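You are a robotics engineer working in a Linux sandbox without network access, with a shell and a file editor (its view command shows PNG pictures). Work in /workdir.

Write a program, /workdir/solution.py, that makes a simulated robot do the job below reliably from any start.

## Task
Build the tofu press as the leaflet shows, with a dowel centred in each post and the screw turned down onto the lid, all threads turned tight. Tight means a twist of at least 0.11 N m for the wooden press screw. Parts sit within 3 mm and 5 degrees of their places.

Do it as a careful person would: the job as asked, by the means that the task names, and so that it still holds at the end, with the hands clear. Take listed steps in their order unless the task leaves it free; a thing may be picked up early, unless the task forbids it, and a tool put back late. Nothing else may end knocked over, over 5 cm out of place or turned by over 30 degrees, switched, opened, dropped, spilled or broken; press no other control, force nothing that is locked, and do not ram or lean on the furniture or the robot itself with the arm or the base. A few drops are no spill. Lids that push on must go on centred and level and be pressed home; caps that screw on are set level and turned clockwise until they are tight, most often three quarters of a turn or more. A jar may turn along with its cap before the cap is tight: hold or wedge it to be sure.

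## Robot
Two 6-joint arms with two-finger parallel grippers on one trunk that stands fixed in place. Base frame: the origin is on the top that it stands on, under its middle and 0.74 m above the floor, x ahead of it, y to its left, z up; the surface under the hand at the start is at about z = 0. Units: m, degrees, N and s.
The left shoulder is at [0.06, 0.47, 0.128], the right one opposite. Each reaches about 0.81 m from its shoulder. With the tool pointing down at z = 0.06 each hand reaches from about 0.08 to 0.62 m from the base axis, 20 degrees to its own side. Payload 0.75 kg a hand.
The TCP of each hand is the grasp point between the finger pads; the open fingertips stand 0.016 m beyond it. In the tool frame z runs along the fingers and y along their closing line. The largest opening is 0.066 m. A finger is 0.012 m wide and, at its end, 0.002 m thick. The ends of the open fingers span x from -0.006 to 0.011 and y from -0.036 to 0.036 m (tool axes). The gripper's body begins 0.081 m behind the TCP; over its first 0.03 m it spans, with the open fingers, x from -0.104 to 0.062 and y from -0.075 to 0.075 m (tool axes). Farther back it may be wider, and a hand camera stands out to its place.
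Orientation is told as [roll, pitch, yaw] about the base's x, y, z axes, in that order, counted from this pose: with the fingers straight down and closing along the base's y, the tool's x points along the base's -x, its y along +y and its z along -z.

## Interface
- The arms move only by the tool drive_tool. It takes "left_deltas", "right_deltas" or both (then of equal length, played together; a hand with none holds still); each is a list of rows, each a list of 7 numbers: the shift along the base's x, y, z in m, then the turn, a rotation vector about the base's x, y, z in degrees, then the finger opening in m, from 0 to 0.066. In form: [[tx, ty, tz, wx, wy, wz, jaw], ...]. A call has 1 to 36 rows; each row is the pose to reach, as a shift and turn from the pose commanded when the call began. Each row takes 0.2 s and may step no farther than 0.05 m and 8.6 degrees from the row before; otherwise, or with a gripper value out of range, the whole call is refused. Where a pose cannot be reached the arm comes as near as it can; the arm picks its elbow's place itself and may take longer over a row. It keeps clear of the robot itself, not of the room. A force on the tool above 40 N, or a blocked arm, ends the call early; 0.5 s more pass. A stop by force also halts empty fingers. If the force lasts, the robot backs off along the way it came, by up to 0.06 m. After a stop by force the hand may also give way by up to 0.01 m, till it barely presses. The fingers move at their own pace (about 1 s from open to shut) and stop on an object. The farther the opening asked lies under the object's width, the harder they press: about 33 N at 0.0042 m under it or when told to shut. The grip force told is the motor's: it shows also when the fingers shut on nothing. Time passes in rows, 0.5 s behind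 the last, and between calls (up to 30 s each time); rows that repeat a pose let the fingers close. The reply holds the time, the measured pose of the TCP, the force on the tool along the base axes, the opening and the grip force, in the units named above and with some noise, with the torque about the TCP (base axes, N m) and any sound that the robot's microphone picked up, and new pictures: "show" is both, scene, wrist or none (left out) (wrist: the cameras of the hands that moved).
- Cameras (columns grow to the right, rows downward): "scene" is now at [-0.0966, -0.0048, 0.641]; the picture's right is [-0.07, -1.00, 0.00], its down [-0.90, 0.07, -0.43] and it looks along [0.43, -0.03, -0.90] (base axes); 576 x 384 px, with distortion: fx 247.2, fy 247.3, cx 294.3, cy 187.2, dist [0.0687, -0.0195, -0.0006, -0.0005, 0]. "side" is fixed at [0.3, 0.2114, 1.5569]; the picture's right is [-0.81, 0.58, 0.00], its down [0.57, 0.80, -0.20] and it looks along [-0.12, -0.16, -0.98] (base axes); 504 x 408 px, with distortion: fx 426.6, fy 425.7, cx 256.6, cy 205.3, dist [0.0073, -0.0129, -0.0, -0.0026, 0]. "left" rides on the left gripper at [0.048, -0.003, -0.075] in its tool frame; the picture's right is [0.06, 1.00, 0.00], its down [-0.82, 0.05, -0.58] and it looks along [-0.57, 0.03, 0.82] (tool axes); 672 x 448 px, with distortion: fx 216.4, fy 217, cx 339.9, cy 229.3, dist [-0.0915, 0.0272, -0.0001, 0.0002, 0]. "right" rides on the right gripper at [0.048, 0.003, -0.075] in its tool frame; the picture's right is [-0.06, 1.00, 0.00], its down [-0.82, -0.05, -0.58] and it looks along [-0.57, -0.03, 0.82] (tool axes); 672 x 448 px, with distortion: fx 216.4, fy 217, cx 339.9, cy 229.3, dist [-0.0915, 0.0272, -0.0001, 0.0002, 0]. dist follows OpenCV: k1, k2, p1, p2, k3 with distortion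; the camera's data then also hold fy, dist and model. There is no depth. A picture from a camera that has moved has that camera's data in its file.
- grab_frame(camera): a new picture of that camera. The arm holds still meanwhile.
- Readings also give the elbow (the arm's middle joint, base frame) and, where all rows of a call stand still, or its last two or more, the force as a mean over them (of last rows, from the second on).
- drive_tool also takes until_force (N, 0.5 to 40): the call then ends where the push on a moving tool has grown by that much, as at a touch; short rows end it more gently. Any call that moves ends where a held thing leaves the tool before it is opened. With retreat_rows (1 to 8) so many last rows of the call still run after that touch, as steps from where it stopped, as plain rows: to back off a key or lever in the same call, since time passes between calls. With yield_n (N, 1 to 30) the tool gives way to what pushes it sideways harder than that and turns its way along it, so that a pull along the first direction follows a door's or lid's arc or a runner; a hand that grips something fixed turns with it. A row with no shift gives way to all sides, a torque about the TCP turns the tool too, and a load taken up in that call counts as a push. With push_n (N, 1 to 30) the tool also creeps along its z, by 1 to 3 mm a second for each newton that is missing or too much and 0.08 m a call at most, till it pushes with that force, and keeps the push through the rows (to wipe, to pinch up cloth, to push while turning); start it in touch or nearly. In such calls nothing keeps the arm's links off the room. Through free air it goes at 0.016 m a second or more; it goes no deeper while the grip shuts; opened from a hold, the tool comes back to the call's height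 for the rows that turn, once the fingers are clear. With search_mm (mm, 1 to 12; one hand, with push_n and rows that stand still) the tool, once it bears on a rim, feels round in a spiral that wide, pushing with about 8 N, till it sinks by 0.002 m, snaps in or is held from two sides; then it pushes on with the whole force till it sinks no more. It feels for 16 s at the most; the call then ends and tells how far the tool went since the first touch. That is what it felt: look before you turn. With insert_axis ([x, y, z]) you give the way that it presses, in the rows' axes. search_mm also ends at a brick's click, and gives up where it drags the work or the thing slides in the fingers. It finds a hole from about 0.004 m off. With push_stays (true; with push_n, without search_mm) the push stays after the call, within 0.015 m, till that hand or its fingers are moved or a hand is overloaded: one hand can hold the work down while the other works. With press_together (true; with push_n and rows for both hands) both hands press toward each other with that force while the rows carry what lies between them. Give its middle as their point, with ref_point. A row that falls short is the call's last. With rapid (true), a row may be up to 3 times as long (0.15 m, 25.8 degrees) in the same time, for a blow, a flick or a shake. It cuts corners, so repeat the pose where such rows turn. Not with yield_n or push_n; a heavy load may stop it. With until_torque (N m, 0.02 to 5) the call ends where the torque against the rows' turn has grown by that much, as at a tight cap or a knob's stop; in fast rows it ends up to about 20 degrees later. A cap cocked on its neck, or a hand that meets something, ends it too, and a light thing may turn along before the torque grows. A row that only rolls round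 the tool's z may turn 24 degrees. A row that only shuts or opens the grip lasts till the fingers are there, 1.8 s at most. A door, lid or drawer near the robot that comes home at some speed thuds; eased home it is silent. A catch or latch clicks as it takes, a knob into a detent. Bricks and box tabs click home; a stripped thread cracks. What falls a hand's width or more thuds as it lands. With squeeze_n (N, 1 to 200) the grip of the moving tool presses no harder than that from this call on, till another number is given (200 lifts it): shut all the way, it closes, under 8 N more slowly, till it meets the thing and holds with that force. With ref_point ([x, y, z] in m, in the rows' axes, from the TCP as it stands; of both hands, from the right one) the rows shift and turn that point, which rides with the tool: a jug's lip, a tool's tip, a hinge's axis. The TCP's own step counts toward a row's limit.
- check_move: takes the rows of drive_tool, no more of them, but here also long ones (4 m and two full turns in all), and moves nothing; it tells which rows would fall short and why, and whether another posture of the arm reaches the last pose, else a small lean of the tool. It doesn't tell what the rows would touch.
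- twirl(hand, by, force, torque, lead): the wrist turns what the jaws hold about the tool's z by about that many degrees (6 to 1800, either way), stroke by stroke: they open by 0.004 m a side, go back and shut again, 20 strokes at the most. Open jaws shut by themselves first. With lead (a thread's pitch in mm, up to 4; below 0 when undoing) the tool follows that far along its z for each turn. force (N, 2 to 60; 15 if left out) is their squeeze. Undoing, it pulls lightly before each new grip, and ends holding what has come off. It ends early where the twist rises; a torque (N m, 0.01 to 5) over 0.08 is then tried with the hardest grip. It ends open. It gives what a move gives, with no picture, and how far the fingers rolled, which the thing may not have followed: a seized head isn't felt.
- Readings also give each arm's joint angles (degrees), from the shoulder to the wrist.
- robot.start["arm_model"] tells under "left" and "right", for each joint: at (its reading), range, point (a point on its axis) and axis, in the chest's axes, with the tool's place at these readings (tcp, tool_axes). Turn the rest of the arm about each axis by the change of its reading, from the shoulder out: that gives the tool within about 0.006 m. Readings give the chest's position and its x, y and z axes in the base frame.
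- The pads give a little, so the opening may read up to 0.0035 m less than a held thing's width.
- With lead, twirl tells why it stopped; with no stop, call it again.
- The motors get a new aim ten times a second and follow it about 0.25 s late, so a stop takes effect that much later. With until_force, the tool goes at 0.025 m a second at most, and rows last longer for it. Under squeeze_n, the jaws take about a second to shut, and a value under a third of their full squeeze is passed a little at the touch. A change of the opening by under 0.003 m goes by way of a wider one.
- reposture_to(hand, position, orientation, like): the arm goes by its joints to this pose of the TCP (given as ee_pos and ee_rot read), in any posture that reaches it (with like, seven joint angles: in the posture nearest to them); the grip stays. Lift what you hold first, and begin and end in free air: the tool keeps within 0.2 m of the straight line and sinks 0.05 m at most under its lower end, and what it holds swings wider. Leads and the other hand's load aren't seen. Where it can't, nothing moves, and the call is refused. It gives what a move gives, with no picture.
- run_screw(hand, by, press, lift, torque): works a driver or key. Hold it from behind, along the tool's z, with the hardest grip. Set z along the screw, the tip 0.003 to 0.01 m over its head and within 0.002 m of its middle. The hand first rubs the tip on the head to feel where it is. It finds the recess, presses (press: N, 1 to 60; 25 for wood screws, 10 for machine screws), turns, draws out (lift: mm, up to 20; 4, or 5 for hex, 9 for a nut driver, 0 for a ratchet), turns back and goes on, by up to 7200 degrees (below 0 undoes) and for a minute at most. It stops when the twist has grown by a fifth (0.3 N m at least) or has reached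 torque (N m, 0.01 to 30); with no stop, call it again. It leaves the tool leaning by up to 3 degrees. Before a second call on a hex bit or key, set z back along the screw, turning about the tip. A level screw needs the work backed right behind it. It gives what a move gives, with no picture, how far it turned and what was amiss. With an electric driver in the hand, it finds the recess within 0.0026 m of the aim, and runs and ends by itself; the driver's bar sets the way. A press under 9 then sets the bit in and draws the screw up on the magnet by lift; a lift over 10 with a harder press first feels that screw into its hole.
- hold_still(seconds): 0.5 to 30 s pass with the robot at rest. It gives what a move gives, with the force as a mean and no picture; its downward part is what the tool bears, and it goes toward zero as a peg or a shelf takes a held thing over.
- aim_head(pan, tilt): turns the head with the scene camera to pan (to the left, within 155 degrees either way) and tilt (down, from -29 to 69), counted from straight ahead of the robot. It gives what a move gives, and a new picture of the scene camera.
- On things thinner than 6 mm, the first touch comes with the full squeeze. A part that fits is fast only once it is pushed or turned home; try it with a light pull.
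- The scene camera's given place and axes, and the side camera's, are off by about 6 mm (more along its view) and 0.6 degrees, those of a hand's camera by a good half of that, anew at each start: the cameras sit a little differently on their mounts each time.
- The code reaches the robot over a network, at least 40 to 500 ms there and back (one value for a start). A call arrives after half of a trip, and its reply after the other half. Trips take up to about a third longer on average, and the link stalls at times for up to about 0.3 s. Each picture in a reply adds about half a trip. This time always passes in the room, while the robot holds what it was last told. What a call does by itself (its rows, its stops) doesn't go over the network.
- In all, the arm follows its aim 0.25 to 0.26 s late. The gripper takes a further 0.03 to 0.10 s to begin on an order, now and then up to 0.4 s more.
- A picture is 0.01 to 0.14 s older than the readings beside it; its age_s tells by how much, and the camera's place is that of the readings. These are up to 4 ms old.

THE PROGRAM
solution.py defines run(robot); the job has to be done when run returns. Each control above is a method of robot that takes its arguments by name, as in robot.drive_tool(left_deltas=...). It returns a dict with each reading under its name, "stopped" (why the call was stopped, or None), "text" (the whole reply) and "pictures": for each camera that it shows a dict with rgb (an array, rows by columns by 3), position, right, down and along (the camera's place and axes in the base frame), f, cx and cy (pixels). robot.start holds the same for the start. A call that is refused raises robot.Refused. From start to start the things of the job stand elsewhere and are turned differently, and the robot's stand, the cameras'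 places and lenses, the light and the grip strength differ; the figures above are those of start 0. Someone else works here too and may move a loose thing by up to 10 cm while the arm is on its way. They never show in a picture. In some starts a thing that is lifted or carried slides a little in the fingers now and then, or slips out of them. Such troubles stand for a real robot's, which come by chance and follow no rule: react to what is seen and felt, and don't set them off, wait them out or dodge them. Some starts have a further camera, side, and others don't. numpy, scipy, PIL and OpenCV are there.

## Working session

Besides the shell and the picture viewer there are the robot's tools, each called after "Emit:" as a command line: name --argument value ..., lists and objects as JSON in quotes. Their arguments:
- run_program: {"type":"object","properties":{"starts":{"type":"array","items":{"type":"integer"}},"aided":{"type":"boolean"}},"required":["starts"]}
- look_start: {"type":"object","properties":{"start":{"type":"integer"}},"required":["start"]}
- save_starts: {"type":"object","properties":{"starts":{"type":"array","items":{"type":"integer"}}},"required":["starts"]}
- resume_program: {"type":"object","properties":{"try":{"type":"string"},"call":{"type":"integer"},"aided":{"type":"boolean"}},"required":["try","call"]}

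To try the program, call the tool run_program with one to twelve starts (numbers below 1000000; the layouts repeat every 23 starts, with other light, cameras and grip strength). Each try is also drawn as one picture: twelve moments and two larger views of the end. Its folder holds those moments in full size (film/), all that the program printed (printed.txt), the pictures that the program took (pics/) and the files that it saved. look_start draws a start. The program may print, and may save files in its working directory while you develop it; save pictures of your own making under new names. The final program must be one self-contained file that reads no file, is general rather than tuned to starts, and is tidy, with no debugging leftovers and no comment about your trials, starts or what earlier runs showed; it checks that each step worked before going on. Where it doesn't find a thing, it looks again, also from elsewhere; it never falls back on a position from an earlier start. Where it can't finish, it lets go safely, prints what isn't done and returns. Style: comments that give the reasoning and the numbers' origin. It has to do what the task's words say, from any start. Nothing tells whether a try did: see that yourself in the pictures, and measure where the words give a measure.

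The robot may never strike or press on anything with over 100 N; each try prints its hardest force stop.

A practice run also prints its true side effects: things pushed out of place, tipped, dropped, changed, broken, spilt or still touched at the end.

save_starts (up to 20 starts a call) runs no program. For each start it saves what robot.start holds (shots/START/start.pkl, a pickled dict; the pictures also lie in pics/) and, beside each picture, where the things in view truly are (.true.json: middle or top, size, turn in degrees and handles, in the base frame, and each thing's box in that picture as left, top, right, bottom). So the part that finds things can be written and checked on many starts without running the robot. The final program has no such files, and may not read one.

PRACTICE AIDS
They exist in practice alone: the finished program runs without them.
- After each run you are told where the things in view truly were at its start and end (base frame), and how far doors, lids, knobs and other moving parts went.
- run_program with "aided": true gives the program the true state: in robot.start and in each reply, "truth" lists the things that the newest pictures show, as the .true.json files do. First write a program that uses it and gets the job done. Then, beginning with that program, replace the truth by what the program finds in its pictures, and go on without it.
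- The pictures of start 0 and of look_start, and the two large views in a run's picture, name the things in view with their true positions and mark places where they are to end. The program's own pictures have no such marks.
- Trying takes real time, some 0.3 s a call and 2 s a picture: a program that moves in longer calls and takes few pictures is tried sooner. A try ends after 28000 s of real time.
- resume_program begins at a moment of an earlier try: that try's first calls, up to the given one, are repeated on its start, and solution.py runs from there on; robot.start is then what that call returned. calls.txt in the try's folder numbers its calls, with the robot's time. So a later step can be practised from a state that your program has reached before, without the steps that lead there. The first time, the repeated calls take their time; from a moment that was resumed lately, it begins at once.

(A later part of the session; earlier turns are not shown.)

```bash
cd /workdir && wc -l dev/*.py && cat build.sh && ls runs | tail -20
```

```text
ALWAYS pipe offline scripts through 2>&1 | tail -N (a recursion traceback once ate 25k tokens)
    95 dev/dbg.py
     1 dev/flag.py
    53 dev/k0.py
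    29 dev/k1.py
   157 dev/p1_geom.py
   174 dev/p2_parts.py
   227 dev/p3_fit.py
   241 dev/p4_arm.py
   134 dev/p5_see.py
   256 dev/p6_find.py
   327 dev/p7_plan.py
   409 dev/p8_work.py
   387 dev/p9_job.py
    89 dev/shapes_par.py
    29 dev/x0.py
    53 dev/x1.py
    23 dev/x10.py
    14 dev/x2.py
    16 dev/x3.py
    36 dev/x4.py
    36 dev/x5.py
    27 dev/x6.py
    14 dev/x7.py
    44 dev/x8.py
     3 dev/x9.py
  2874 total
#!/bin/bash
# build.sh            debug build;  build.sh final   tidy build;  RESUME=runs/x/st/N.pkl build.sh
cd /workdir/dev
if [ "$1" = final ]; then cat p[1-9]_*.py | grep -v '#DBG' > ../solution.py
else (cat p[1-9]_*.py dbg.py; echo "RESUME = '${RESUME:+/workdir/$RESUME}'"; [ -n "$EXTRA" ] && cat $EXTRA) > ../solution.py; fi
python3 -m py_compile ../solution.py
016_start3
017_start1
018_start1
019_start1
020_start1
021_start1
021_start10
021_start3
022_start1
023_start1
024_start10
024_start13
024_start20
025_start23
025_start24
025_start25
025_start26
025_start33
025_start36
026_start26
```

```bash
cd /workdir && cat dev/p7_*.py
```

```text
# ---------------------------------------------------------------- planning

# Balls that cover the gripper in the tool's frame (x, y, z, radius in mm): the rail, the bracket opposite the camera,
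# the camera and the motors. They follow the spans that are given for it and its looks in the pictures.
HAND = np.array([(0, 52, -94, 24), (0, -52, -94, 24), (0, 22, -94, 28), (0, -22, -94, 28), (-48, 0, -106, 24),
                 (-82, 0, -104, 25), (48, 0, -78, 15), (38, 0, -102, 24), (0, 0, -135, 38), (0, 0, -180, 38)]) * 1e-3
FINGER_BALLS = np.array([(3.5, 1.5, 11.5, 4.5), (3, 3.5, 3, 6.5), (2, 6, -9, 10), (0, 11, -27, 15), (-3, 13, -52, 21),
                         (5, 28, -52, 16)]) * 1e-3
TIPS = np.array([0.0035, 0, 0.015])
BACK_OFF = 0.06


def balls(arm, q, opening):
    """The balls' middles and radii for postures; the fingers' come first."""
    T, elbow, wrist = forward(arm.shoulder, arm.true_joints(q))
    own = np.vstack([(FINGER_BALLS + [0, opening / 2, 0, 0]) * [1, k, 1, 1] for k in (-1, 1)] + [HAND])
    # The upper arm runs straight up to a corner, and from there 60 mm forward to the elbow.
    joints = arm.true_joints(q)
    upper = 0.3 * (spin(Z, joints[:, 0]) @ spin(Y, joints[:, 1]))[..., 2]
    links = [wrist + f * (elbow - wrist) for f in np.linspace(0, 1, 7)] + [arm.shoulder + f * upper for f in (1, 0.8, 0.6)]
    middles = np.concatenate([own[:, :3] @ np.swapaxes(T[:, :3, :3], 1, 2) + T[:, None, :3, 3], np.stack(links, 1)], 1)
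    return middles, np.r_[own[:, 3], [0.036] * 6, 0.048, 0.04, 0.04, 0.04]


def distance(points, radii, bodies, most=0.04):
    """For each row of balls, the least distance to the bodies, up to `most`."""
    least = np.full(points.shape[:-1], most)
    for body in bodies:
        local, shape = apply(inv(body.T), points), body.shape
        reach = np.broadcast_to(radii + shape.ROUND, least.shape)
        near = (np.maximum(local - shape.high, shape.low - local).max(-1) < most + reach)
        if near.any():
            least[near] = np.minimum(least[near], depth_in(shape, local[near]).min(-1) - reach[near])
    return least.min(-1)


def carried(shape, poses):
    return shape.skin @ np.swapaxes(poses[:, :3, :3], 1, 2) + poses[:, None, :3, 3]


class Grasp:
    """A way to hold a part: the tool's pose in the part's frame. Only a firm grasp will do for fitting the part.

    The open fingers have `room` on each side; they come from, and leave to, `back` behind the grasp.
    """

    def __init__(self, tips, closing, way, width, cost, firm, room, back=BACK_OFF):
        rot = np.c_[np.cross(closing, way), closing, way]
        self.T, self.width, self.cost, self.firm = pose(tips - rot @ TIPS, rot), width, cost, firm
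        self.opening, self.back = min(width + 2 * room, OPEN), back


def grasps(shape, closing, width, spots, tilts, firm=True, cost=0.0, room=9):
    """Grasps from above with the fingertips at the spots (mm), leaning by the tilts about the closing line."""
    found = []
    for (rank, spot), tilt, sign in itertools.product(enumerate(spots), tilts, (1, -1)):
        grasp = Grasp(np.array(spot) * 1e-3, sign * closing, turn(closing * tilt * DEG) @ -Z, width * 1e-3,
                      cost + 0.15 * rank + firm * abs(tilt) / 100, firm, room * 1e-3)
        if distance(apply(grasp.T, HAND[:, :3]), HAND[:, 3], [Body(np.eye(4), shape)]) > 0.005:
            found.append(grasp)
    return found


class Part(Body):
    """A part of the press. In the base's frame, `place` is where it belongs and `seat` where it sits once it is
    fitted; `grip` is its pose in the tool's frame while it is held."""

    def __init__(self, name, shape, ways):
        super().__init__(None, shape)
        self.name, self.grasps, self.place, self.seat, self.grip = name, ways, np.eye(4), None, None
        self.has_sat, self.refits = False, 0

    def stance(self):
        """The turn from upright that lays the part on the face that is now nearest to the table."""
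        up = np.eye(3)[np.abs(self.T[2, :3]).argmax()]
        up = up * np.sign(self.T[2, :3] @ up)
        return turn(unit(np.cross(up, Z)) * math.pi / 2) if abs(up[2]) < 1 else turn(X * math.pi * (up[2] < 0))

    def level(self):
        """A dowel's roll about its axis can't be seen, so its z is counted as up."""
        if self.name == "dowel" and self.T is not None:
            axis = self.T[:3, 1]
            across = unit(np.cross(axis, Z))
            self.T = pose(self.T[:3, 3], np.c_[across, axis, np.cross(across, axis)])


def make_parts():
    """The base and the other parts, each kind under its name."""
    leans, around = (0, -15, 15, -30, 30, -45, 45), range(-135, 136, 15)
    base, long, short, lid = base_shape(), long_shape(), short_shape(), lid_shape()
    post, beam, dowel, screw = post_shape(), beam_shape(), dowel_shape(), screw_shape()
    # The base is dragged by the strip between a groove and its side.
    strip = [(x, y, 16.5) for x in (0, -30, 30, -60, 60) for y in (-67.9, 67.9)]
    # Flat faces touch the pads only at the tips, so those go low on a side, near the edge that has to find its groove.
    low = [(0, 0, -3), (20, 0, -3), (-20, 0, -3)]
    # A side that lies flat is taken by the tab beyond a notch, and stood up by leaning the hand the other way.
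    long_tabs, short_tabs = [(-72.85, 0, 17), (72.85, 0, 17)], [(-57.85, 0, -11), (57.85, 0, -11)]
    # The screw is turned by the wrist's last joint, so the two share their axis. Over the press the arm then has little reach left.
    coaxial = [Grasp(turn(a * Z) @ [-TIPS[0], 0, 0.02], turn(a * Z) @ Y, -Z, 0.0435, 0, True, 0.009, back=0.032)
               for a in np.arange(12) * 30 * DEG]
    # A post would swivel about the closing line when its foot is pushed in, unless that line runs along the push.
    kinds = {"long side": (long, 2, grasps(long, Y, 10, low, leans[:5]) + grasps(long, X, 14.3, long_tabs, around, False, room=2.2)),
             "short side": (short, 2, grasps(short, Y, 10, low, leans[:5]) + grasps(short, X, 14.3, short_tabs, around, False, room=2.2)),
             "lid": (lid, 1, grasps(lid, X, 39.4, [(0, 0, 15)], leans) + grasps(lid, Y, 34.6, [(0, 0, 15)], leans)
                     + grasps(lid, X, 39.4, [(0, 0, 22)], around, False) + grasps(lid, Y, 34.6, [(0, 0, 22)], around, False)),
             "post": (post, 2, grasps(post, X, 26, [(0, 0, 42), (0, 0, 15)], leans + (-60, 60))
                      + grasps(post, X, 26, [(0, 0, 15), (0, 0, -25)], around, False)
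                      + grasps(post, Y, 40, [(0, 0, 15), (0, 0, -10), (0, 0, -38), (0, 0, -75)], around, False)),
             "beam": (beam, 1, grasps(beam, Y, 44, [(0, 0, -9)], leans) + grasps(beam, Y, 44, [(0, 0, -5)], leans, cost=0.5, room=4)),
             "dowel": (dowel, 2, grasps(dowel, X, 10, [(0, y, -6) for y in (-8, 8, -30, 30)], leans, room=6)),
             "screw": (screw, 1, coaxial + sum((grasps(screw, turn(a * Z) @ Y, 43.5, [(0, 0, 26)], around, False)
                                                for a in np.arange(4) * math.pi / 4), []))}
    parts = {name: [Part(name, shape, ways) for _ in range(count)] for name, (shape, count, ways) in kinds.items()}
    return Part("base", base, grasps(base, Y, 34.3, strip, leans[:5], room=3.5)), parts


class Planner:
    """Knows where everything is, and finds ways for the arms between it all."""

    def __init__(self, robot):
        self.arms = [Arm(robot, "left"), Arm(robot, "right")]
        self.base, self.kinds = make_parts()
        self.parts = sum(self.kinds.values(), [])
        self.fixtures, self.boards, self.leaflet = [Body(np.eye(4), room_shape())], [], None
        self.kept_free = []
        self.chance = np.random.default_rng(0)

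    def solids(self, *without):
        return [body for body in self.fixtures + [self.base] + self.parts
                if body.T is not None and body not in without and not any(arm.held is body for arm in self.arms)]

    def loose(self):
        return [part for part in self.parts if part.seat is None]

    def clearance(self, arm, q, opening, without=(), load=False):
        """For each posture, how far the arm, and its load if asked, is from the table, the things and the other arm."""
        middles, radii = balls(arm, q, opening)
        solids, other = self.solids(*without), self.arms[arm is self.arms[0]]
        # The table counts for less, since its height is known better than anything else.
        least = np.minimum(distance(middles, radii, solids), (middles[..., 2] - radii).min(1) + 0.003)
        theirs, their_radii = balls(other, other.q[None], other.jaw)
        points = [(middles, radii)]
        if load:
            skin = carried(arm.held.shape, arm.tool_at(q) @ arm.held.grip)
            least = np.minimum.reduce([least, distance(skin, 0.0, solids), skin[..., 2].min(1)])
            points.append((skin[:, ::5], 0.01))
        for spots, sizes in points:
            apart = np.linalg.norm(spots[:, :, None] - theirs[0], axis=-1) - their_radii
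            least = np.minimum(least, (apart.min(2) - sizes).min(1) - 0.01)
        return least

    def route(self, arm, goal, margin=0.02):
        """Postures to swing through to the goal, straight if possible, else by way of one or two higher ones."""
        def room(*corners):
            legs = [np.linspace(a, b, 2 + int(np.abs(b - a).max() / (2.5 * DEG))) for a, b in zip(corners, corners[1:])]
            q = np.vstack(legs)
            # Close to either end, the way needn't be wider than that end is.
            places = arm.tool_at(q)[:, :3, 3]
            wanted = np.minimum.reduce([np.full(len(q), margin)] + [
                at - 0.002 + 0.2 * np.linalg.norm(places - place, axis=1) for at, place in zip(ends, ends_at)])
            return all((self.clearance(arm, q[k::4], arm.jaw, load=load) >= wanted[k::4]).all() for k in range(min(4, len(q))))

        load = arm.held is not None
        ends = self.clearance(arm, np.array([arm.q, goal]), arm.jaw, load=load)
        ends_at = arm.tool_at(np.array([arm.q, goal]))[:, :3, 3]
        if room(arm.q, goal):
            return [goal]
        ways = []
        for k in range(600):
            fractions = np.sort(self.chance.uniform(-0.1, 1.1, 1 + k % 2).clip(0, 1))
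            corners = arm.q + fractions[:, None] * (goal - arm.q) + self.chance.normal(size=(len(fractions), 6)) * k / 22 * DEG
            # Leaning the upper arm back and opening the elbow raises the hand.
            corners += self.chance.uniform(0.1, 1) * np.array([0, -20, -12, 0, 25, 0]) * DEG * (0.5 + k / 300)
            # An end that lies down between things is left or reached from above, or from behind the hand.
            above = [arm.joints_for(shifted(T, self.chance.uniform(0.02, 0.16) * unit(Z - T[:3, 2] * self.chance.uniform())))
                     for T in arm.tool_at(np.array([arm.q, goal]))]
            first, middle, last = (k % 3 and self.chance.random() < 0.7 for _ in range(3))
            corners = np.clip(above[:1] * first + list(corners) * (middle or not (first or last)) + above[1:] * last, LOWEST, HIGHEST)
            ways.append((np.abs(np.diff(np.vstack([arm.q, corners, goal]), axis=0))[:, :5].sum(), list(corners) + [goal]))
        for _, corners in sorted(ways, key=lambda way: way[0]):
            if room(arm.q, *corners):
                return corners
        raise Trouble(f"the {arm.name} arm has no free way")

    def rate(self, arm, ways, poses, part):
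        """How well each grasp suits a part that passes through the poses, the hand coming or going at the last one.

        The rating is from 0 to 2, for room in the joints and around the hand, or -inf where it can't be done.
        """
        tools = np.array([[T @ way.T for T in poses] + [poses[-1] @ way.T @ pose(-f * way.back * Z) for f in (0.5, 1)]
                          for way in ways])
        q = arm.joints_for(tools)
        slack = np.where(np.abs(q - q[:, :1]).max((1, 2)) < 70 * DEG, leeway(q).min(1), -1)
        rating = np.full(len(ways), -np.inf)
        for opening in {way.opening for way in ways}:
            index = np.flatnonzero((slack > 1 * DEG) & [way.opening == opening for way in ways])
            if len(index):
                room = self.clearance(arm, q[index].reshape(-1, 6), opening, [part]).reshape(len(index), -1).min(1)
                merit = np.sqrt(np.minimum(slack[index] / (20 * DEG), 1)) + np.sqrt(np.clip(room / 0.015, 0, 1))
                rating[index] = np.where(room > 0.001, merit, -np.inf)
        return rating

    def lift_for(self, part, T):
        """The way a part comes free from where it lies: straight up, or aslant from under something."""
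        solids, skin = self.solids(part, *self.boards), carried(part.shape, T[None])
        at_rest = distance(skin, 0.0, solids)[0]
        lifts = [0.04 * Z] + [0.05 * turn(a * Z) @ unit([1, 0, rise]) for rise in (1, 0.4) for a in np.arange(8) * math.pi / 4]
        rooms = [distance(skin + np.linspace(0.1, 1, 6)[:, None, None] * lift, 0.0, solids) for lift in lifts]
        merits = [(room.min() > min(at_rest, 0.003) - 0.002) * min(room[-1], 0.012) + 0.002 * (k == 0) for k, room in enumerate(rooms)]
        return lifts[int(np.argmax(merits))]

    def rate_resting(self, arm, ways, part, T, lift=0.04 * Z):
        return self.rate(arm, ways, [shifted(T, lift), T], part)

    def direct(self, parts, paths):
        """The best (rating, part, arm, grasp, path) that takes one of the parts to the end of one of the paths."""
        best = (-np.inf,)
        for part, arm in itertools.product(parts, self.arms):
            ways = [way for way in part.grasps if way.firm]
            here = self.rate_resting(arm, ways, part, part.T, self.lift_for(part, part.T)) - [way.cost for way in ways]
            for path in paths if here.max() > -np.inf else ():
                rating = here + 1.5 * self.rate(arm, ways, path, part)
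                best = max(best, (rating.max(), part, arm, ways[rating.argmax()], path), key=lambda plan: plan[0])
        return best if best[0] > -np.inf else None

    def free_spots(self, part, stance):
        """Poses in which the part would rest clear of everything, on the table or wholly on a board, in random order."""
        solids, foot = self.solids(part, *self.boards), -apply(pose(rot=stance), part.shape.skin)[:, 2].min()
        for margin in np.linspace(0.04, 0.015, 40):
            draws = self.chance.uniform((0.05, -0.56, -math.pi), (0.6, 0.56, math.pi), (200, 3))
            poses = np.array([pose([x, y, foot], turn(yaw * Z) @ stance) for x, y, yaw in draws])
            skins = carried(part.shape, poses)
            good = (skins[..., 0].min(1) > -0.03) & (np.abs(skins[..., 1]).max(1) < 0.58)
            for bodies, least in ((self.kept_free, 0.012), (solids, margin)):
                good[good] = distance(skins[good], 0.0, bodies, 0.05) > least
            for T, skin in zip(poses[good], skins[good, None]):
                if distance(skin, 0.0, self.boards)[0] > 0.01:
                    yield T
                for board in self.boards:
                    if (np.abs(apply(inv(board.T), skin[0])[:, :2]) < (0.143, 0.123)).all():
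                        if distance(skin + 0.021 * Z, 0.0, [board])[0] > 0.01:
                            yield shifted(T, 0.01 * Z)

    def stopover(self, part, paths):
        """The best (rating, part, arm, grasp, path) that sets the part down where it can be taken on from.

        Where none is found, it is set down as it lies, somewhere with more room around it.
        """
        lift = self.lift_for(part, part.T)
        here = {arm: self.rate_resting(arm, part.grasps, part, part.T, lift) - [way.cost for way in part.grasps] for arm in self.arms}
        firm = [way for way in part.grasps if way.firm]
        there = {arm: np.max([self.rate(arm, firm, path, part) for path in paths], 0) - [way.cost for way in firm]
                 for arm in self.arms}
        for stance, onward in ((np.eye(3), True), (part.stance(), False)):
            plans = []
            for T in itertools.islice(self.free_spots(part, stance), 250):
                for arm in self.arms:
                    index = np.flatnonzero(here[arm] > -np.inf)
                    if not len(index):
                        continue
                    rating = here[arm][index] + self.rate_resting(arm, [part.grasps[k] for k in index], part, T)
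                    if rating.max() == -np.inf:
                        continue
                    if onward:
                        then = max((there[other] + self.rate_resting(other, firm, part, T)).max() for other in self.arms)
                    else:
                        then = np.isfinite(self.rate_resting(arm, part.grasps, part, T)).sum() / 10
                    rating += then - 2 * norm(T[:3, 3] - part.T[:3, 3])
                    if then > -np.inf:
                        plans.append((rating.max(), part, arm, part.grasps[index[rating.argmax()]], [shifted(T, 0.04 * Z), T]))
                if len(plans) >= 25:
                    break
            if plans:
                return max(plans, key=lambda plan: plan[0])
        return None

    def choose_site(self):
        """Where to build. Only near (0.25, 0) do both arms reach all of the press, the right one with its fingers
        upright as the screw needs; lengthwise along x, the posts' ways in lie between the boards."""
        lanes = block_shape(((-130, 130), (-85, 85), (5, 30)), ((-168, 168), (-24, 24), (5, 160)))
        sites = sorted(itertools.product(np.arange(0.23, 0.3, 0.005), np.arange(-0.06, 0.08, 0.005), np.arange(-20, 21, 4) * DEG),
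                       key=lambda site: norm(np.subtract(site, (0.25, -0.005, 0)) * (1, 1, 0.08)))
        for x, y, yaw in sites:
            if distance(carried(lanes, pose([x, y, 0], yaw * Z)[None]), 0.0, self.fixtures)[0] > 0.008:
                return pose([x, y, 0.02], yaw * Z)
        raise Trouble("there is no room to build in")

    def base_ways(self, site):
        """Poses along which the base could slide to the site past the fixed things, shortest way first."""
        start = np.r_[self.base.T[:2, 3], yaw_of(self.base.T)]
        turn_by = (yaw_of(site) - start[2] + math.pi / 2) % math.pi - math.pi / 2
        ways = []
        for by, k in itertools.product((turn_by, turn_by - math.copysign(math.pi, turn_by)), range(40)):
            end = np.r_[site[:2, 3], start[2] + by]
            via = start + (end - start) * self.chance.uniform(0, 1, 3) + self.chance.normal(size=3) * (0.02, 0.02, 0)
            corners = [start, via if k else (start + end) / 2, end]
            lengths = [norm((b - a) * (1, 1, 0.15)) for a, b in zip(corners, corners[1:])]
            steps = np.vstack([np.linspace(a, b, 2 + int(n / 0.01))[1:] for a, b, n in zip(corners, corners[1:], lengths)])
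            ways.append((sum(lengths), np.array([pose([x, y, 0.02], yaw * Z) for x, y, yaw in np.vstack([start, steps])])))
        for _, poses in sorted(ways, key=lambda way: way[0]):
            if not self.in_the_way(poses, self.fixtures, 0.008):
                yield poses

    def in_the_way(self, poses, bodies, margin):
        """The bodies that the sliding base would come near, or nearer than it is."""
        skin = carried(self.base.shape, poses)
        skin = skin[:, (np.abs(self.base.shape.skin[:, :2]) > (0.12, 0.075)).any(1)]
        rooms = [(body, distance(skin, 0.0, [body])) for body in bodies]
        return [body for body, room in rooms if room.min() < min(margin, room[0] - 0.001)]

    def drag_plan(self, poses):
        """The (arm, grasp, poses) that take the base farthest along a way in one hold."""
        best = (0,)
        for arm, way in itertools.product(self.arms, self.base.grasps):
            start = self.rate_resting(arm, [way], self.base, poses[0], 0 * Z)[0]
            if start == -np.inf:
                continue
            q = arm.joints_for(poses @ way.T)
            good = (leeway(q) > 3 * DEG) & (self.clearance(arm, q, way.opening, [self.base]) > 0.008)
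            good[1:] &= np.abs(np.diff(q, axis=0)).max(1) < 20 * DEG
            count = int(np.argmin(np.r_[good, False]))
            if count > 1:
                end = self.rate_resting(arm, [way], self.base, poses[count - 1], 0 * Z)[0]
                best = max(best, (10 * count / len(poses) + start + end - way.cost, arm, way, poses[:count]), key=lambda plan: plan[0])
        return best[1:] or None
```

```bash
cd /workdir && cat dev/p8_*.py
```

```text
# ---------------------------------------------------------------- looking, taking and letting go

# The left hand's survey: the camera's place, the spot of the table that it looks at, and the heading of the picture's
# top in degrees. The right hand's is its mirror image. Together they show every spot of the table from several sides.
SURVEY = [((0.30, 0.16, 0.38), (0.30, 0.02), -90), ((0.42, 0.20, 0.36), (0.30, 0.06), -150),
          ((0.30, 0.36, 0.36), (0.30, 0.08), -90), ((0.17, 0.18, 0.36), (0.30, 0.05), 0),
          ((0.20, 0.25, 0.38), (0.15, 0.22), 0), ((0.20, 0.36, 0.38), (0.20, 0.27), -90),
          ((0.27, 0.38, 0.40), (0.32, 0.33), 0), ((0.38, 0.30, 0.38), (0.52, 0.32), 0),
          ((0.44, 0.44, 0.34), (0.44, 0.36), -90), ((0.30, 0.50, 0.38), (0.32, 0.46), -90)]
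# Right fits reach a quality of 0.7 to 0.9, wrong ones stay under 0.56.
DOUBTFUL, FOUND, SURE = 0.45, 0.56, 0.72


def gaze(arm, eye, spot, heading):
    """The tool's pose that shows a spot in the upper half of the picture, clear of the fingers."""
    sight, level = unit(np.subtract(spot, eye)), turn(heading * Z) @ X
    across = -unit(level - sight * (level @ sight))
    rot = np.c_[across, np.cross(sight, across), sight] @ turn(8 * DEG * Y)
    return pose(eye - rot @ arm.mount[:3, 3], rot)


def hand_body(arm, T):
    """A gripper as something that hides things from the other hand's camera."""
    own = np.vstack([(FINGER_BALLS + [0, arm.width / 2, 0, 0]) * [1, k, 1, 1] for k in (-1, 1)] + [HAND]) * 1e3
    return Body(T, block_shape(*([(c - 0.9 * ball[3], c + 0.9 * ball[3]) for c in ball[:3]] for ball in own)))


def about(point, deviations):
    """The covariance of a pose whose deviations are given for a point that lies this far from its origin."""
    lever = np.eye(6)
    lever[:3, 3:] = skew(point)
    return lever @ np.diag(deviations ** 2) @ lever.T


class Worker(Planner):
    """Keeps the planner's picture of the table true, and moves parts."""

    def __init__(self, robot):
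        super().__init__(robot)
        self.robot, self.calibrated, self.tried = robot, False, None

    def other(self, arm):
        return self.arms[arm is self.arms[0]]

    def fitted(self):
        return [part for part in self.parts if part.seat is not None]

    def go(self, arm, T):
        arm.swing(self.route(arm, arm.joints_for(T)))

    def park(self, *arms):
        for arm in arms or self.arms:
            arm.jaw = arm.jaw if arm.held else OPEN
            home = pose([0.33, 0.44 * arm.side, 0.32], DOWN)
            if norm(gap(arm.tool, home)[:3]) > 0.02:
                self.go(arm, home)

    def survey(self):
        """Pictures of the whole table, and from them the place of everything."""
        views = []
        self.park()
        for arm in self.arms:
            for eye, spot, heading in SURVEY:
                mirror = np.array([1, arm.side, 1])
                jitter = self.chance.uniform(-0.02, 0.02, 3) * self.calibrated
                try:
                    self.go(arm, gaze(arm, eye * mirror + jitter, (*spot, 0.03) * mirror, heading * arm.side * DEG))
                    views.append(arm.look())
                except Trouble as trouble:
                    print("a picture is left out:", trouble)
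            self.park(arm)
        if not self.calibrated:
            for arm in self.arms:
                own = [view for view in views if view.arm is arm]
                find_mount(arm, own[1::3])
                arm.white = table_colour(own)
            for view in views:
                view.place()
        # The parts that sit in the base go with it, as boxes that hide some of its edges.
        press = Body(self.base.T, copy.copy(self.base.shape))
        for part in self.fitted():
            press.shape.centres = np.vstack([press.shape.centres, apply(part.seat, part.shape.centres)])
            press.shape.halves = np.vstack([press.shape.halves, part.shape.halves @ np.abs(part.seat[:3, :3]).T + 0.002])
        good = calibrate(self.arms, views, press)
        log("survey", [sum(view.arm is arm for view in good) for arm in self.arms], press.T is not None and press.T[:3, 3] * 1e3)  #DBG
        if len(good) < 2 or not self.calibrated and any(sum(view.arm is arm for view in good) < 2 for arm in self.arms):
            raise Trouble("the base isn't seen well enough")
        flipped = self.base.T is not None and self.base.T[:3, 0] @ press.T[:3, 0] < 0
        self.base.T, self.calibrated = press.T @ pose(rot=math.pi * Z * flipped), True
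        self.find_all(views)

    def find_all(self, views):
        boards = [T @ pose(rot=math.pi * Z * (T[1, 0] > 0)) for T in find_boards(views)]
        self.boards = [Body(T, rack_board_shape() if T[1, 3] > 0 else cradle_board_shape()) for T in boards]
        self.leaflet = find_leaflet(views) or self.leaflet
        self.fixtures[1:] = self.boards + [self.leaflet] * bool(self.leaflet)
        for part in self.fitted():
            part.T = self.base.T @ part.seat
        known, hidden = [self.base] + [self.leaflet] * bool(self.leaflet), {}
        for part in sorted(self.parts, key=lambda part: part.seat is None):
            if part.T is not None:
                others = [body for body in [self.base] + self.parts if body.T is not None and body is not part]
                sighting = Sighting(best_views(views, part.T[:3, 3], 6), part.shape, part.T, others, spread(3, 2), (4, 2))
                log("again", part.name, round(sighting.quality, 2), mm(gap(sighting.T, part.T)))  #DBG
                if part.seat is None:
                    part.T = sighting.T if sighting.quality > FOUND + 0.05 else None
                elif sighting.quality < 0.35:
                    hidden[part], part.T, part.seat = part.seat, None, None
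                if part.T is not None:
                    known.append(part)
        missing = [part for part in self.parts if part.T is None]
        if missing:
            hull = Hull(views, (0, -0.64, 0.002), (0.72, 0.64, 0.2), known + self.fixtures[:1], self.leaflet)
            # Big parts first: what is left of the wood then shows the small ones.
            for part in sorted(missing, key=lambda part: -part.shape.size.max() - (part.name == "lid") / 15):
                sighting = best_sighting(views, part.shape, hull.guesses(part.shape, 3), known)
                log("found", part.name, sighting and (round(sighting.quality, 2), sighting.T[:3, 3] * 1e3, sighting.T[2, :3]))  #DBG
                if sighting and sighting.quality > FOUND:
                    part.T = sighting.T
                    known.append(part)
                    hull.clear(part)
                elif part in hidden:
                    # A fitted part that is nowhere else is still in the press, behind the others.
                    part.T, part.seat = self.base.T @ hidden[part], hidden[part]
        for part in self.loose():
            part.level()

    def search(self, views, shown, ties, others, starts, settled=()):
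        """Fits the first tie's part or camera from its believed pose, and from others round about if that doesn't do.

        What else is tied starts out moved along with it, but for what is settled. Returns the best fit's quality.
        """
        tie, moving, ties = ties[0], [tie.body for tie in ties], [*ties, *settled]
        bodies = [tie.body for tie in ties]
        believed, best = [body.T for body in bodies], (-1, None)
        frame = np.kron(np.eye(2), np.eye(3) if tie.parent is None else tie.parent.T[:3, :3])
        twists = self.chance.multivariate_normal(np.zeros(6), np.linalg.inv(tie.weight), starts) @ frame.T
        for k, twist in enumerate(twists):
            move = nudged(believed[0], twist * np.clip((k - 1) / 4, 0, 1.5)) @ inv(believed[0])
            for body, T in zip(bodies, believed):
                body.T = move @ T if body in moving else T
            fit = Fit(views, shown, ties, others, (12, 6, 3, 2) if k else (5, 3, 2))
            # What moves together agrees in any place, and so says nothing about the place.
            fit.edges = [edges for edges in fit.edges if (edges.view in moving) != (edges.body in moving)]
            # A fit far from the belief has to be clearly better than a near one.
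            miss = tie.miss()[0]
            merit = fit.quality() - 0.03 * math.sqrt(miss @ tie.weight @ miss)
            best = max(best, (merit, [body.T for body in bodies]), key=lambda pair: pair[0])
            if best[0] > SURE - 0.012 * k:
                break
        for body, T in zip(bodies, best[1] if best[0] > DOUBTFUL else believed):
            body.T = T
        self.starts = k  #DBG
        return best[0]

    def spot(self, arm, part):
        """Finds a loose part in a new picture, relative to the hand that is about to take it."""
        view, before = arm.look(), part.T
        tie = Tie(part, None, part.T, spread((5, 5, 2), (1.5, 1.5, 4)))
        others = self.solids(part, *self.fixtures)
        quality = self.search([view], [part], [tie], others, 24) * colour_share([view], part, others)
        log("spot", part.name, round(quality, 2), mm(gap(part.T, before))); show("spot", [view], [part])  #DBG
        if quality < DOUBTFUL:
            part.T = None
            raise Trouble(f"the {part.name} isn't where it was")
        part.level()

    def grip_tie(self, arm, view):
        """The pads set a held part's place along the closing line; across it the part may slide and swivel."""
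        part, nominal, to_camera = arm.held, inv(arm.grasp.T), inv(arm.mount)
        slide = gap(part.grip @ pose(apply(arm.grasp.T, TIPS)), nominal @ pose(apply(arm.grasp.T, TIPS)))
        believed = pose(TIPS + slide[:3] * (1, 0, 1), slide[4] * Y) @ pose(-TIPS) @ nominal
        axes = np.kron(np.eye(2), to_camera[:3, :3])
        doubt = about(TIPS - believed[:3, 3], spread((3, 0.5, 3), (1, 3, 0.8)))
        return Tie(part, view, to_camera @ believed, axes @ doubt @ axes.T)

    def check_hold(self, arm):
        part = arm.held
        # The pads give, and splay towards the hand, so that the opening may read well under the part's width.
        if not max(arm.grasp.width - 0.009, 0.004) < arm.width < arm.grasp.width + 0.003:
            log("width", arm.width)  #DBG
            part.T = arm.held = None
            raise Trouble(f"the {part.name} isn't in the hand")
        part.T = arm.tool @ part.grip

    def see_grip(self, arm):
        """Finds how the part lies in the hand."""
        view, part = arm.look(), arm.held
        self.check_hold(arm)
        quality = self.search([view], [part], [self.grip_tie(arm, view)], [], 16)
        log("grip", part.name, round(quality, 2), mm(gap(inv(arm.tool) @ part.T, part.grip)), arm.width); show("grip", [view], [part])  #DBG
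        part.grip = inv(arm.tool) @ part.T

    def measure(self, arm, *watchers, unsure=()):
        """Fits the press, and the part in the hand if any, to new pictures; the poses are relative to this arm's hand.

        A watcher is placed by the press, a held part by its own hand's camera, and that hand by all that shows
        it against the press. Then all is fitted together. Unsure parts only hide things. Returns the pictures.
        """
        base, parts, held = self.base, [part for part in self.fitted() if part not in unsure], [arm.held] * bool(arm.held)
        press, views = [base] + parts, [arm.look()]
        base.T = pose([*base.T[:2, 3], 0.02], yaw_of(base.T) * Z)
        for part in self.fitted():
            part.T = base.T @ part.seat

        def camera_tie(view):
            return Tie(view, None, view.T, about(base.T[:3, 3] - view.T[:3, 3], spread((5, 5, 2.5), (0.8, 0.8, 1.5))))

        if held:
            self.check_hold(arm)
        for watcher in watchers:
            view = watcher.look()
            view.T, view.screens = nudged(view.T, watcher.bias), [hand_body(arm, arm.tool)]
            quality = self.search([view], press, [camera_tie(view)], [*held, *unsure], 30)
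            log("  fit watcher", round(quality, 2), self.starts, mm(gap(view.T, watcher.tool @ watcher.mount)))  #DBG
            if quality > FOUND:
                views.append(view)
            else: show("lost", [view], press)  #DBG
        own = views[0]
        grips = [self.grip_tie(arm, own) for _ in held]
        if held:
            quality = self.search([own], held, grips, press, 16)
            log("  fit held", round(quality, 2), self.starts, mm(gap(inv(arm.tool) @ arm.held.T, arm.held.grip)))  #DBG
        placed = [Tie(view, None, view.T, spread(4, 1)) for view in views[1:]]
        quality = self.search(views, press + held, [camera_tie(own)] + grips, unsure, 30, placed)
        log("  fit own", round(quality, 2), self.starts, mm(gap(own.T, arm.tool @ arm.mount)))  #DBG
        if quality < DOUBTFUL:
            show("lost", views, press + held)  #DBG
            raise Trouble("the press isn't where it was")
        back = arm.tool @ arm.mount @ inv(own.T)
        for body in [*press, *held, *unsure, *views]:
            body.T = back @ body.T
        level = pose([*base.T[:2, 3], 0.02], yaw_of(base.T) * Z)
        ties = [Tie(base, None, level, spread((3, 3, 2), (0.6, 0.6, 1)))] + [Tie(view, None, view.T, spread(4, 1)) for view in views[1:]]
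        ties += [Tie(part, base, part.seat, spread((1, 1, 0.7), 0.7)) for part in parts]
        # A part that is home has little play. Without this, poor views of it would add up their errors.
        ties += [Tie(part, base, part.place, spread(1.5, 1.5)) for part in parts
                 if part.name not in ("dowel", "screw") and norm(gap(part.seat, part.place)[:3]) < 0.004]
        fit = Fit(views, press + held, ties + grips, unsure, (4, 2))
        log("  fit", *[f"{b.name[:5]} {fit.quality(b):.2f}/" + "+".join(str(int(fit.support(b, v)[1])) for v in views) for b in press + held]); show("fit", views, press + held)  #DBG
        if fit.quality() < FOUND:
            raise Trouble("the pictures of the press don't agree")
        for view in views[1:]:
            view.arm.bias = gap(level @ inv(base.T) @ view.T, view.arm.tool @ view.arm.mount)
        for part in parts:
            part.seat = inv(base.T) @ part.T
        for part in held:
            part.grip = inv(arm.tool) @ part.T
        return views

    def inspect(self, part, arm, *watchers):
        """Finds how a part that has just been let go sits in the press."""
        views = self.measure(arm, *watchers, unsure=[part])
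        part.T, others = self.base.T @ part.seat, self.solids(part, *self.fixtures)
        quality = self.search(views, [part], [Tie(part, None, part.T, spread(2, 2))], others, 16)
        quality *= colour_share(views, part, others)
        part.level()
        part.seat = inv(self.base.T) @ part.T
        log("SEAT", part.name, round(quality, 2), mm(gap(inv(part.place) @ part.seat, np.eye(4))), truth(self, part)); show("seat", views, [part] + others)  #DBG
        if quality < DOUBTFUL:
            raise Trouble(f"the {part.name} isn't where it was let go")

    def watch(self, arm, part, grip, poses):
        """Puts the other hand where its camera best shows a part against the press, at the last of the poses through
        which this hand will take it. Returns the watchers: that hand or none."""
        watcher, T, press = self.other(arm), poses[-1], [self.base] + [each for each in self.fitted() if each is not part]
        tools = []
        for bearing, rise, reach, roll, drop in itertools.product(range(0, 360, 20), (15, 30, 50), (0.17, 0.23),
                                                                  (0, -60, 60, -120, 120), (0, 0.5)):
            eye = T[:3, 3] + reach * turn(bearing * DEG * Z) @ turn(-rise * DEG * Y) @ X
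            tools.append(gaze(watcher, eye, T[:3, 3] * (1, 1, 1 - drop), (bearing + 180 + roll) * DEG))
        q, now = watcher.joints_for(np.array(tools)), arm.q
        q = q[leeway(q) > 4 * DEG]
        working = [each @ inv(grip) @ pose(-back * Z) for each in poses for back in (0, arm.grasp.back)]
        for arm.q in [now, *arm.joints_for(np.array(working))]:
            q = q[self.clearance(watcher, q, OPEN) > 0.025] if len(q) else q
        arm.q = now
        moving = [Body(each, part.shape) for each in poses]
        q = q[distance(*balls(watcher, q, OPEN), moving) > 0.025] if len(q) else q

        def knowledge(view, tool):
            """What a camera would tell of the press and of the part."""
            view.T, bodies = tool @ view.arm.mount, press + moving[-1:]
            each = [Edges(view, body, bodies, 0).information(T[:3, 3]) for body in bodies]
            return sum(each[:-1]) + np.diag(1 / spread(30, 10) ** 2), each[-1] + np.diag(1 / spread(30, 10) ** 2)

        def joined(a, b):
            return np.linalg.inv(np.linalg.inv(a) + np.linalg.inv(b))

        own, view = joined(*knowledge(copy.copy(arm.view), T @ inv(grip))), copy.copy(watcher.view)
        view.screens = [hand_body(arm, T @ inv(grip))]
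        q = self.chance.permutation(q)[:90]
        # The doubt that a view leaves is how far, squared and on average, the part's points could be off.
        levers = np.array([np.c_[np.eye(3), -skew(point)] for point in part.shape.skin @ T[:3, :3].T])
        moment = np.einsum("nik,nil->kl", levers, levers) / len(levers)
        doubts = [np.trace(np.linalg.solve(0.3 * own + joined(*knowledge(view, watcher.tool_at(each))), moment)) for each in q]
        for k in np.argsort(doubts)[:4]:
            try:
                watcher.jaw, watcher.bias = OPEN, np.zeros(6)
                watcher.swing(self.route(watcher, q[k]))
                log("watch", len(q), round(doubts[k] ** 0.5 * 1e3, 2), q[k] / DEG)  #DBG
                return [watcher]
            except Trouble:
                pass
        return []

    def take_hold(self, part, arm, grasp, see):
        """Goes to a part, finds it again from near by with `see`, and shuts the fingers on it."""
        arm.jaw, self.tried = grasp.opening, grasp
        self.go(arm, part.T @ grasp.T @ pose(-grasp.back * Z))
        for _ in range(3):
            see()
            if norm((inv(part.T @ grasp.T) @ arm.tool)[:2, 3]) < 0.005:
                break
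            arm.line(part.T @ grasp.T @ pose(-grasp.back * Z))
        arm.line(part.T @ grasp.T @ pose(-0.022 * Z))
        see()
        arm.line(part.T @ grasp.T, 0.006)
        log("at grasp", part.name, mm(gap(inv(part.T @ grasp.T) @ arm.tool, np.eye(4))))  #DBG
        self.shut_on(part, arm, grasp)

    def shut_on(self, part, arm, grasp):
        arm.grasp = grasp
        arm.grip(0)
        arm.held, part.grip = part, inv(grasp.T)
        self.check_hold(arm)

    def pick(self, part, arm, grasp):
        part.has_sat, part.place = False, None
        self.take_hold(part, arm, grasp, lambda: self.spot(arm, part))
        arm.line(shifted(arm.tool, self.lift_for(part, part.T)), 0.008)
        self.see_grip(arm)

    def carry(self, arm, T):
        self.go(arm, T @ inv(arm.held.grip))
        self.check_hold(arm)

    def steer(self, arm, T, pace=0.006, pressing=False):
        arm.line(T @ inv(arm.held.grip), pace, pressing)

    def let_go(self, arm, leave=True):
        part = arm.held
        arm.relax()
        arm.grip(arm.grasp.opening)
        part.T, arm.held = arm.tool @ part.grip, None
        if leave:
            arm.line(arm.tool @ pose(-arm.grasp.back * Z), 0.008)

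    def set_down(self, arm, T):
        part = arm.held
        self.carry(arm, shifted(T, 0.03 * Z))
        self.see_grip(arm)
        self.steer(arm, shifted(T, -0.003 * Z))
        self.let_go(arm)
        part.T = T
        self.spot(arm, part)

    def put_away(self, arm):
        """Sets the held part down on a free spot near by, upright if it can be."""
        part = arm.held
        for stance in (np.eye(3), part.stance()):
            spots = list(itertools.islice(self.free_spots(part, stance), 200))
            ratings = [self.rate_resting(arm, [arm.grasp], part, T)[0] - 2 * norm(gap(T, part.T)[:3]) for T in spots]
            if max(ratings, default=-np.inf) > -np.inf:
                return self.set_down(arm, spots[int(np.argmax(ratings))])
        raise Trouble(f"there is no room to set the {part.name} down")

    def lower(self, arm):
        """Lowers the held part straight onto whatever is under it, and lets go."""
        drops = np.arange(0, 0.4, 0.002)
        q = arm.joints_for(np.array([shifted(arm.tool, -drop * Z) for drop in drops]))
        free = (self.clearance(arm, q, arm.jaw, load=True) > 0) & (leeway(q) > 0)
        try:
            arm.line(shifted(arm.tool, -drops[free.argmin()] * Z), 0.006)
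        finally:
            self.let_go(arm)

    def withdraw(self, arm):
        """Takes an empty hand out from between the things, the way its fingers point or else straight up."""
        if arm.jaw == 0:
            arm.grip(arm.grasp.opening)
        # Nothing on the table is as high as 0.24 m.
        for back, way in itertools.product((BACK_OFF, BACK_OFF / 2), (-arm.tool[:3, 2], Z)) if arm.tool[2, 3] < 0.27 else ():
            T = shifted(arm.tool, back * way)
            path = arm.path_to(T)
            now, then = self.clearance(arm, np.array([arm.q, path[-1]]), arm.jaw)
            if leeway(path).min() > -4 * DEG and then >= min(now, 0.02):
                return arm.line(T, 0.008)

    def drag(self, arm, grasp, poses):
        """Slides the base along poses, with the held side just eased off the table."""
        base = self.base
        self.take_hold(base, arm, grasp, lambda: self.measure(arm))
        start, tool = poses[0], arm.tool
        # What the last look changed is spread over the way, so that it still ends at its goal.
        error = gap(tool, start @ grasp.T)
        path = [shifted(nudged(T @ grasp.T, error * (1, 1, 0, 0, 0, 0) * (1 - k / len(poses)) + error * (0, 0, 1, 0, 0, 0)), 0.0005 * Z)
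                for k, T in enumerate(poses)]
        try:
            # The base's drag holds the soft arm about 10 mm back, so the way is drawn out by the step before its end.
            arm.follow(arm.joints_for(np.array(path + [nudged(path[-1], 0.8 * gap(path[-1], path[-2]))])))
        finally:
            base.T, arm.held = arm.tool @ base.grip, None
            arm.relax()
            arm.grip(grasp.opening)
            arm.line(arm.tool @ pose(-BACK_OFF * Z), 0.008)
        self.measure(arm)
```

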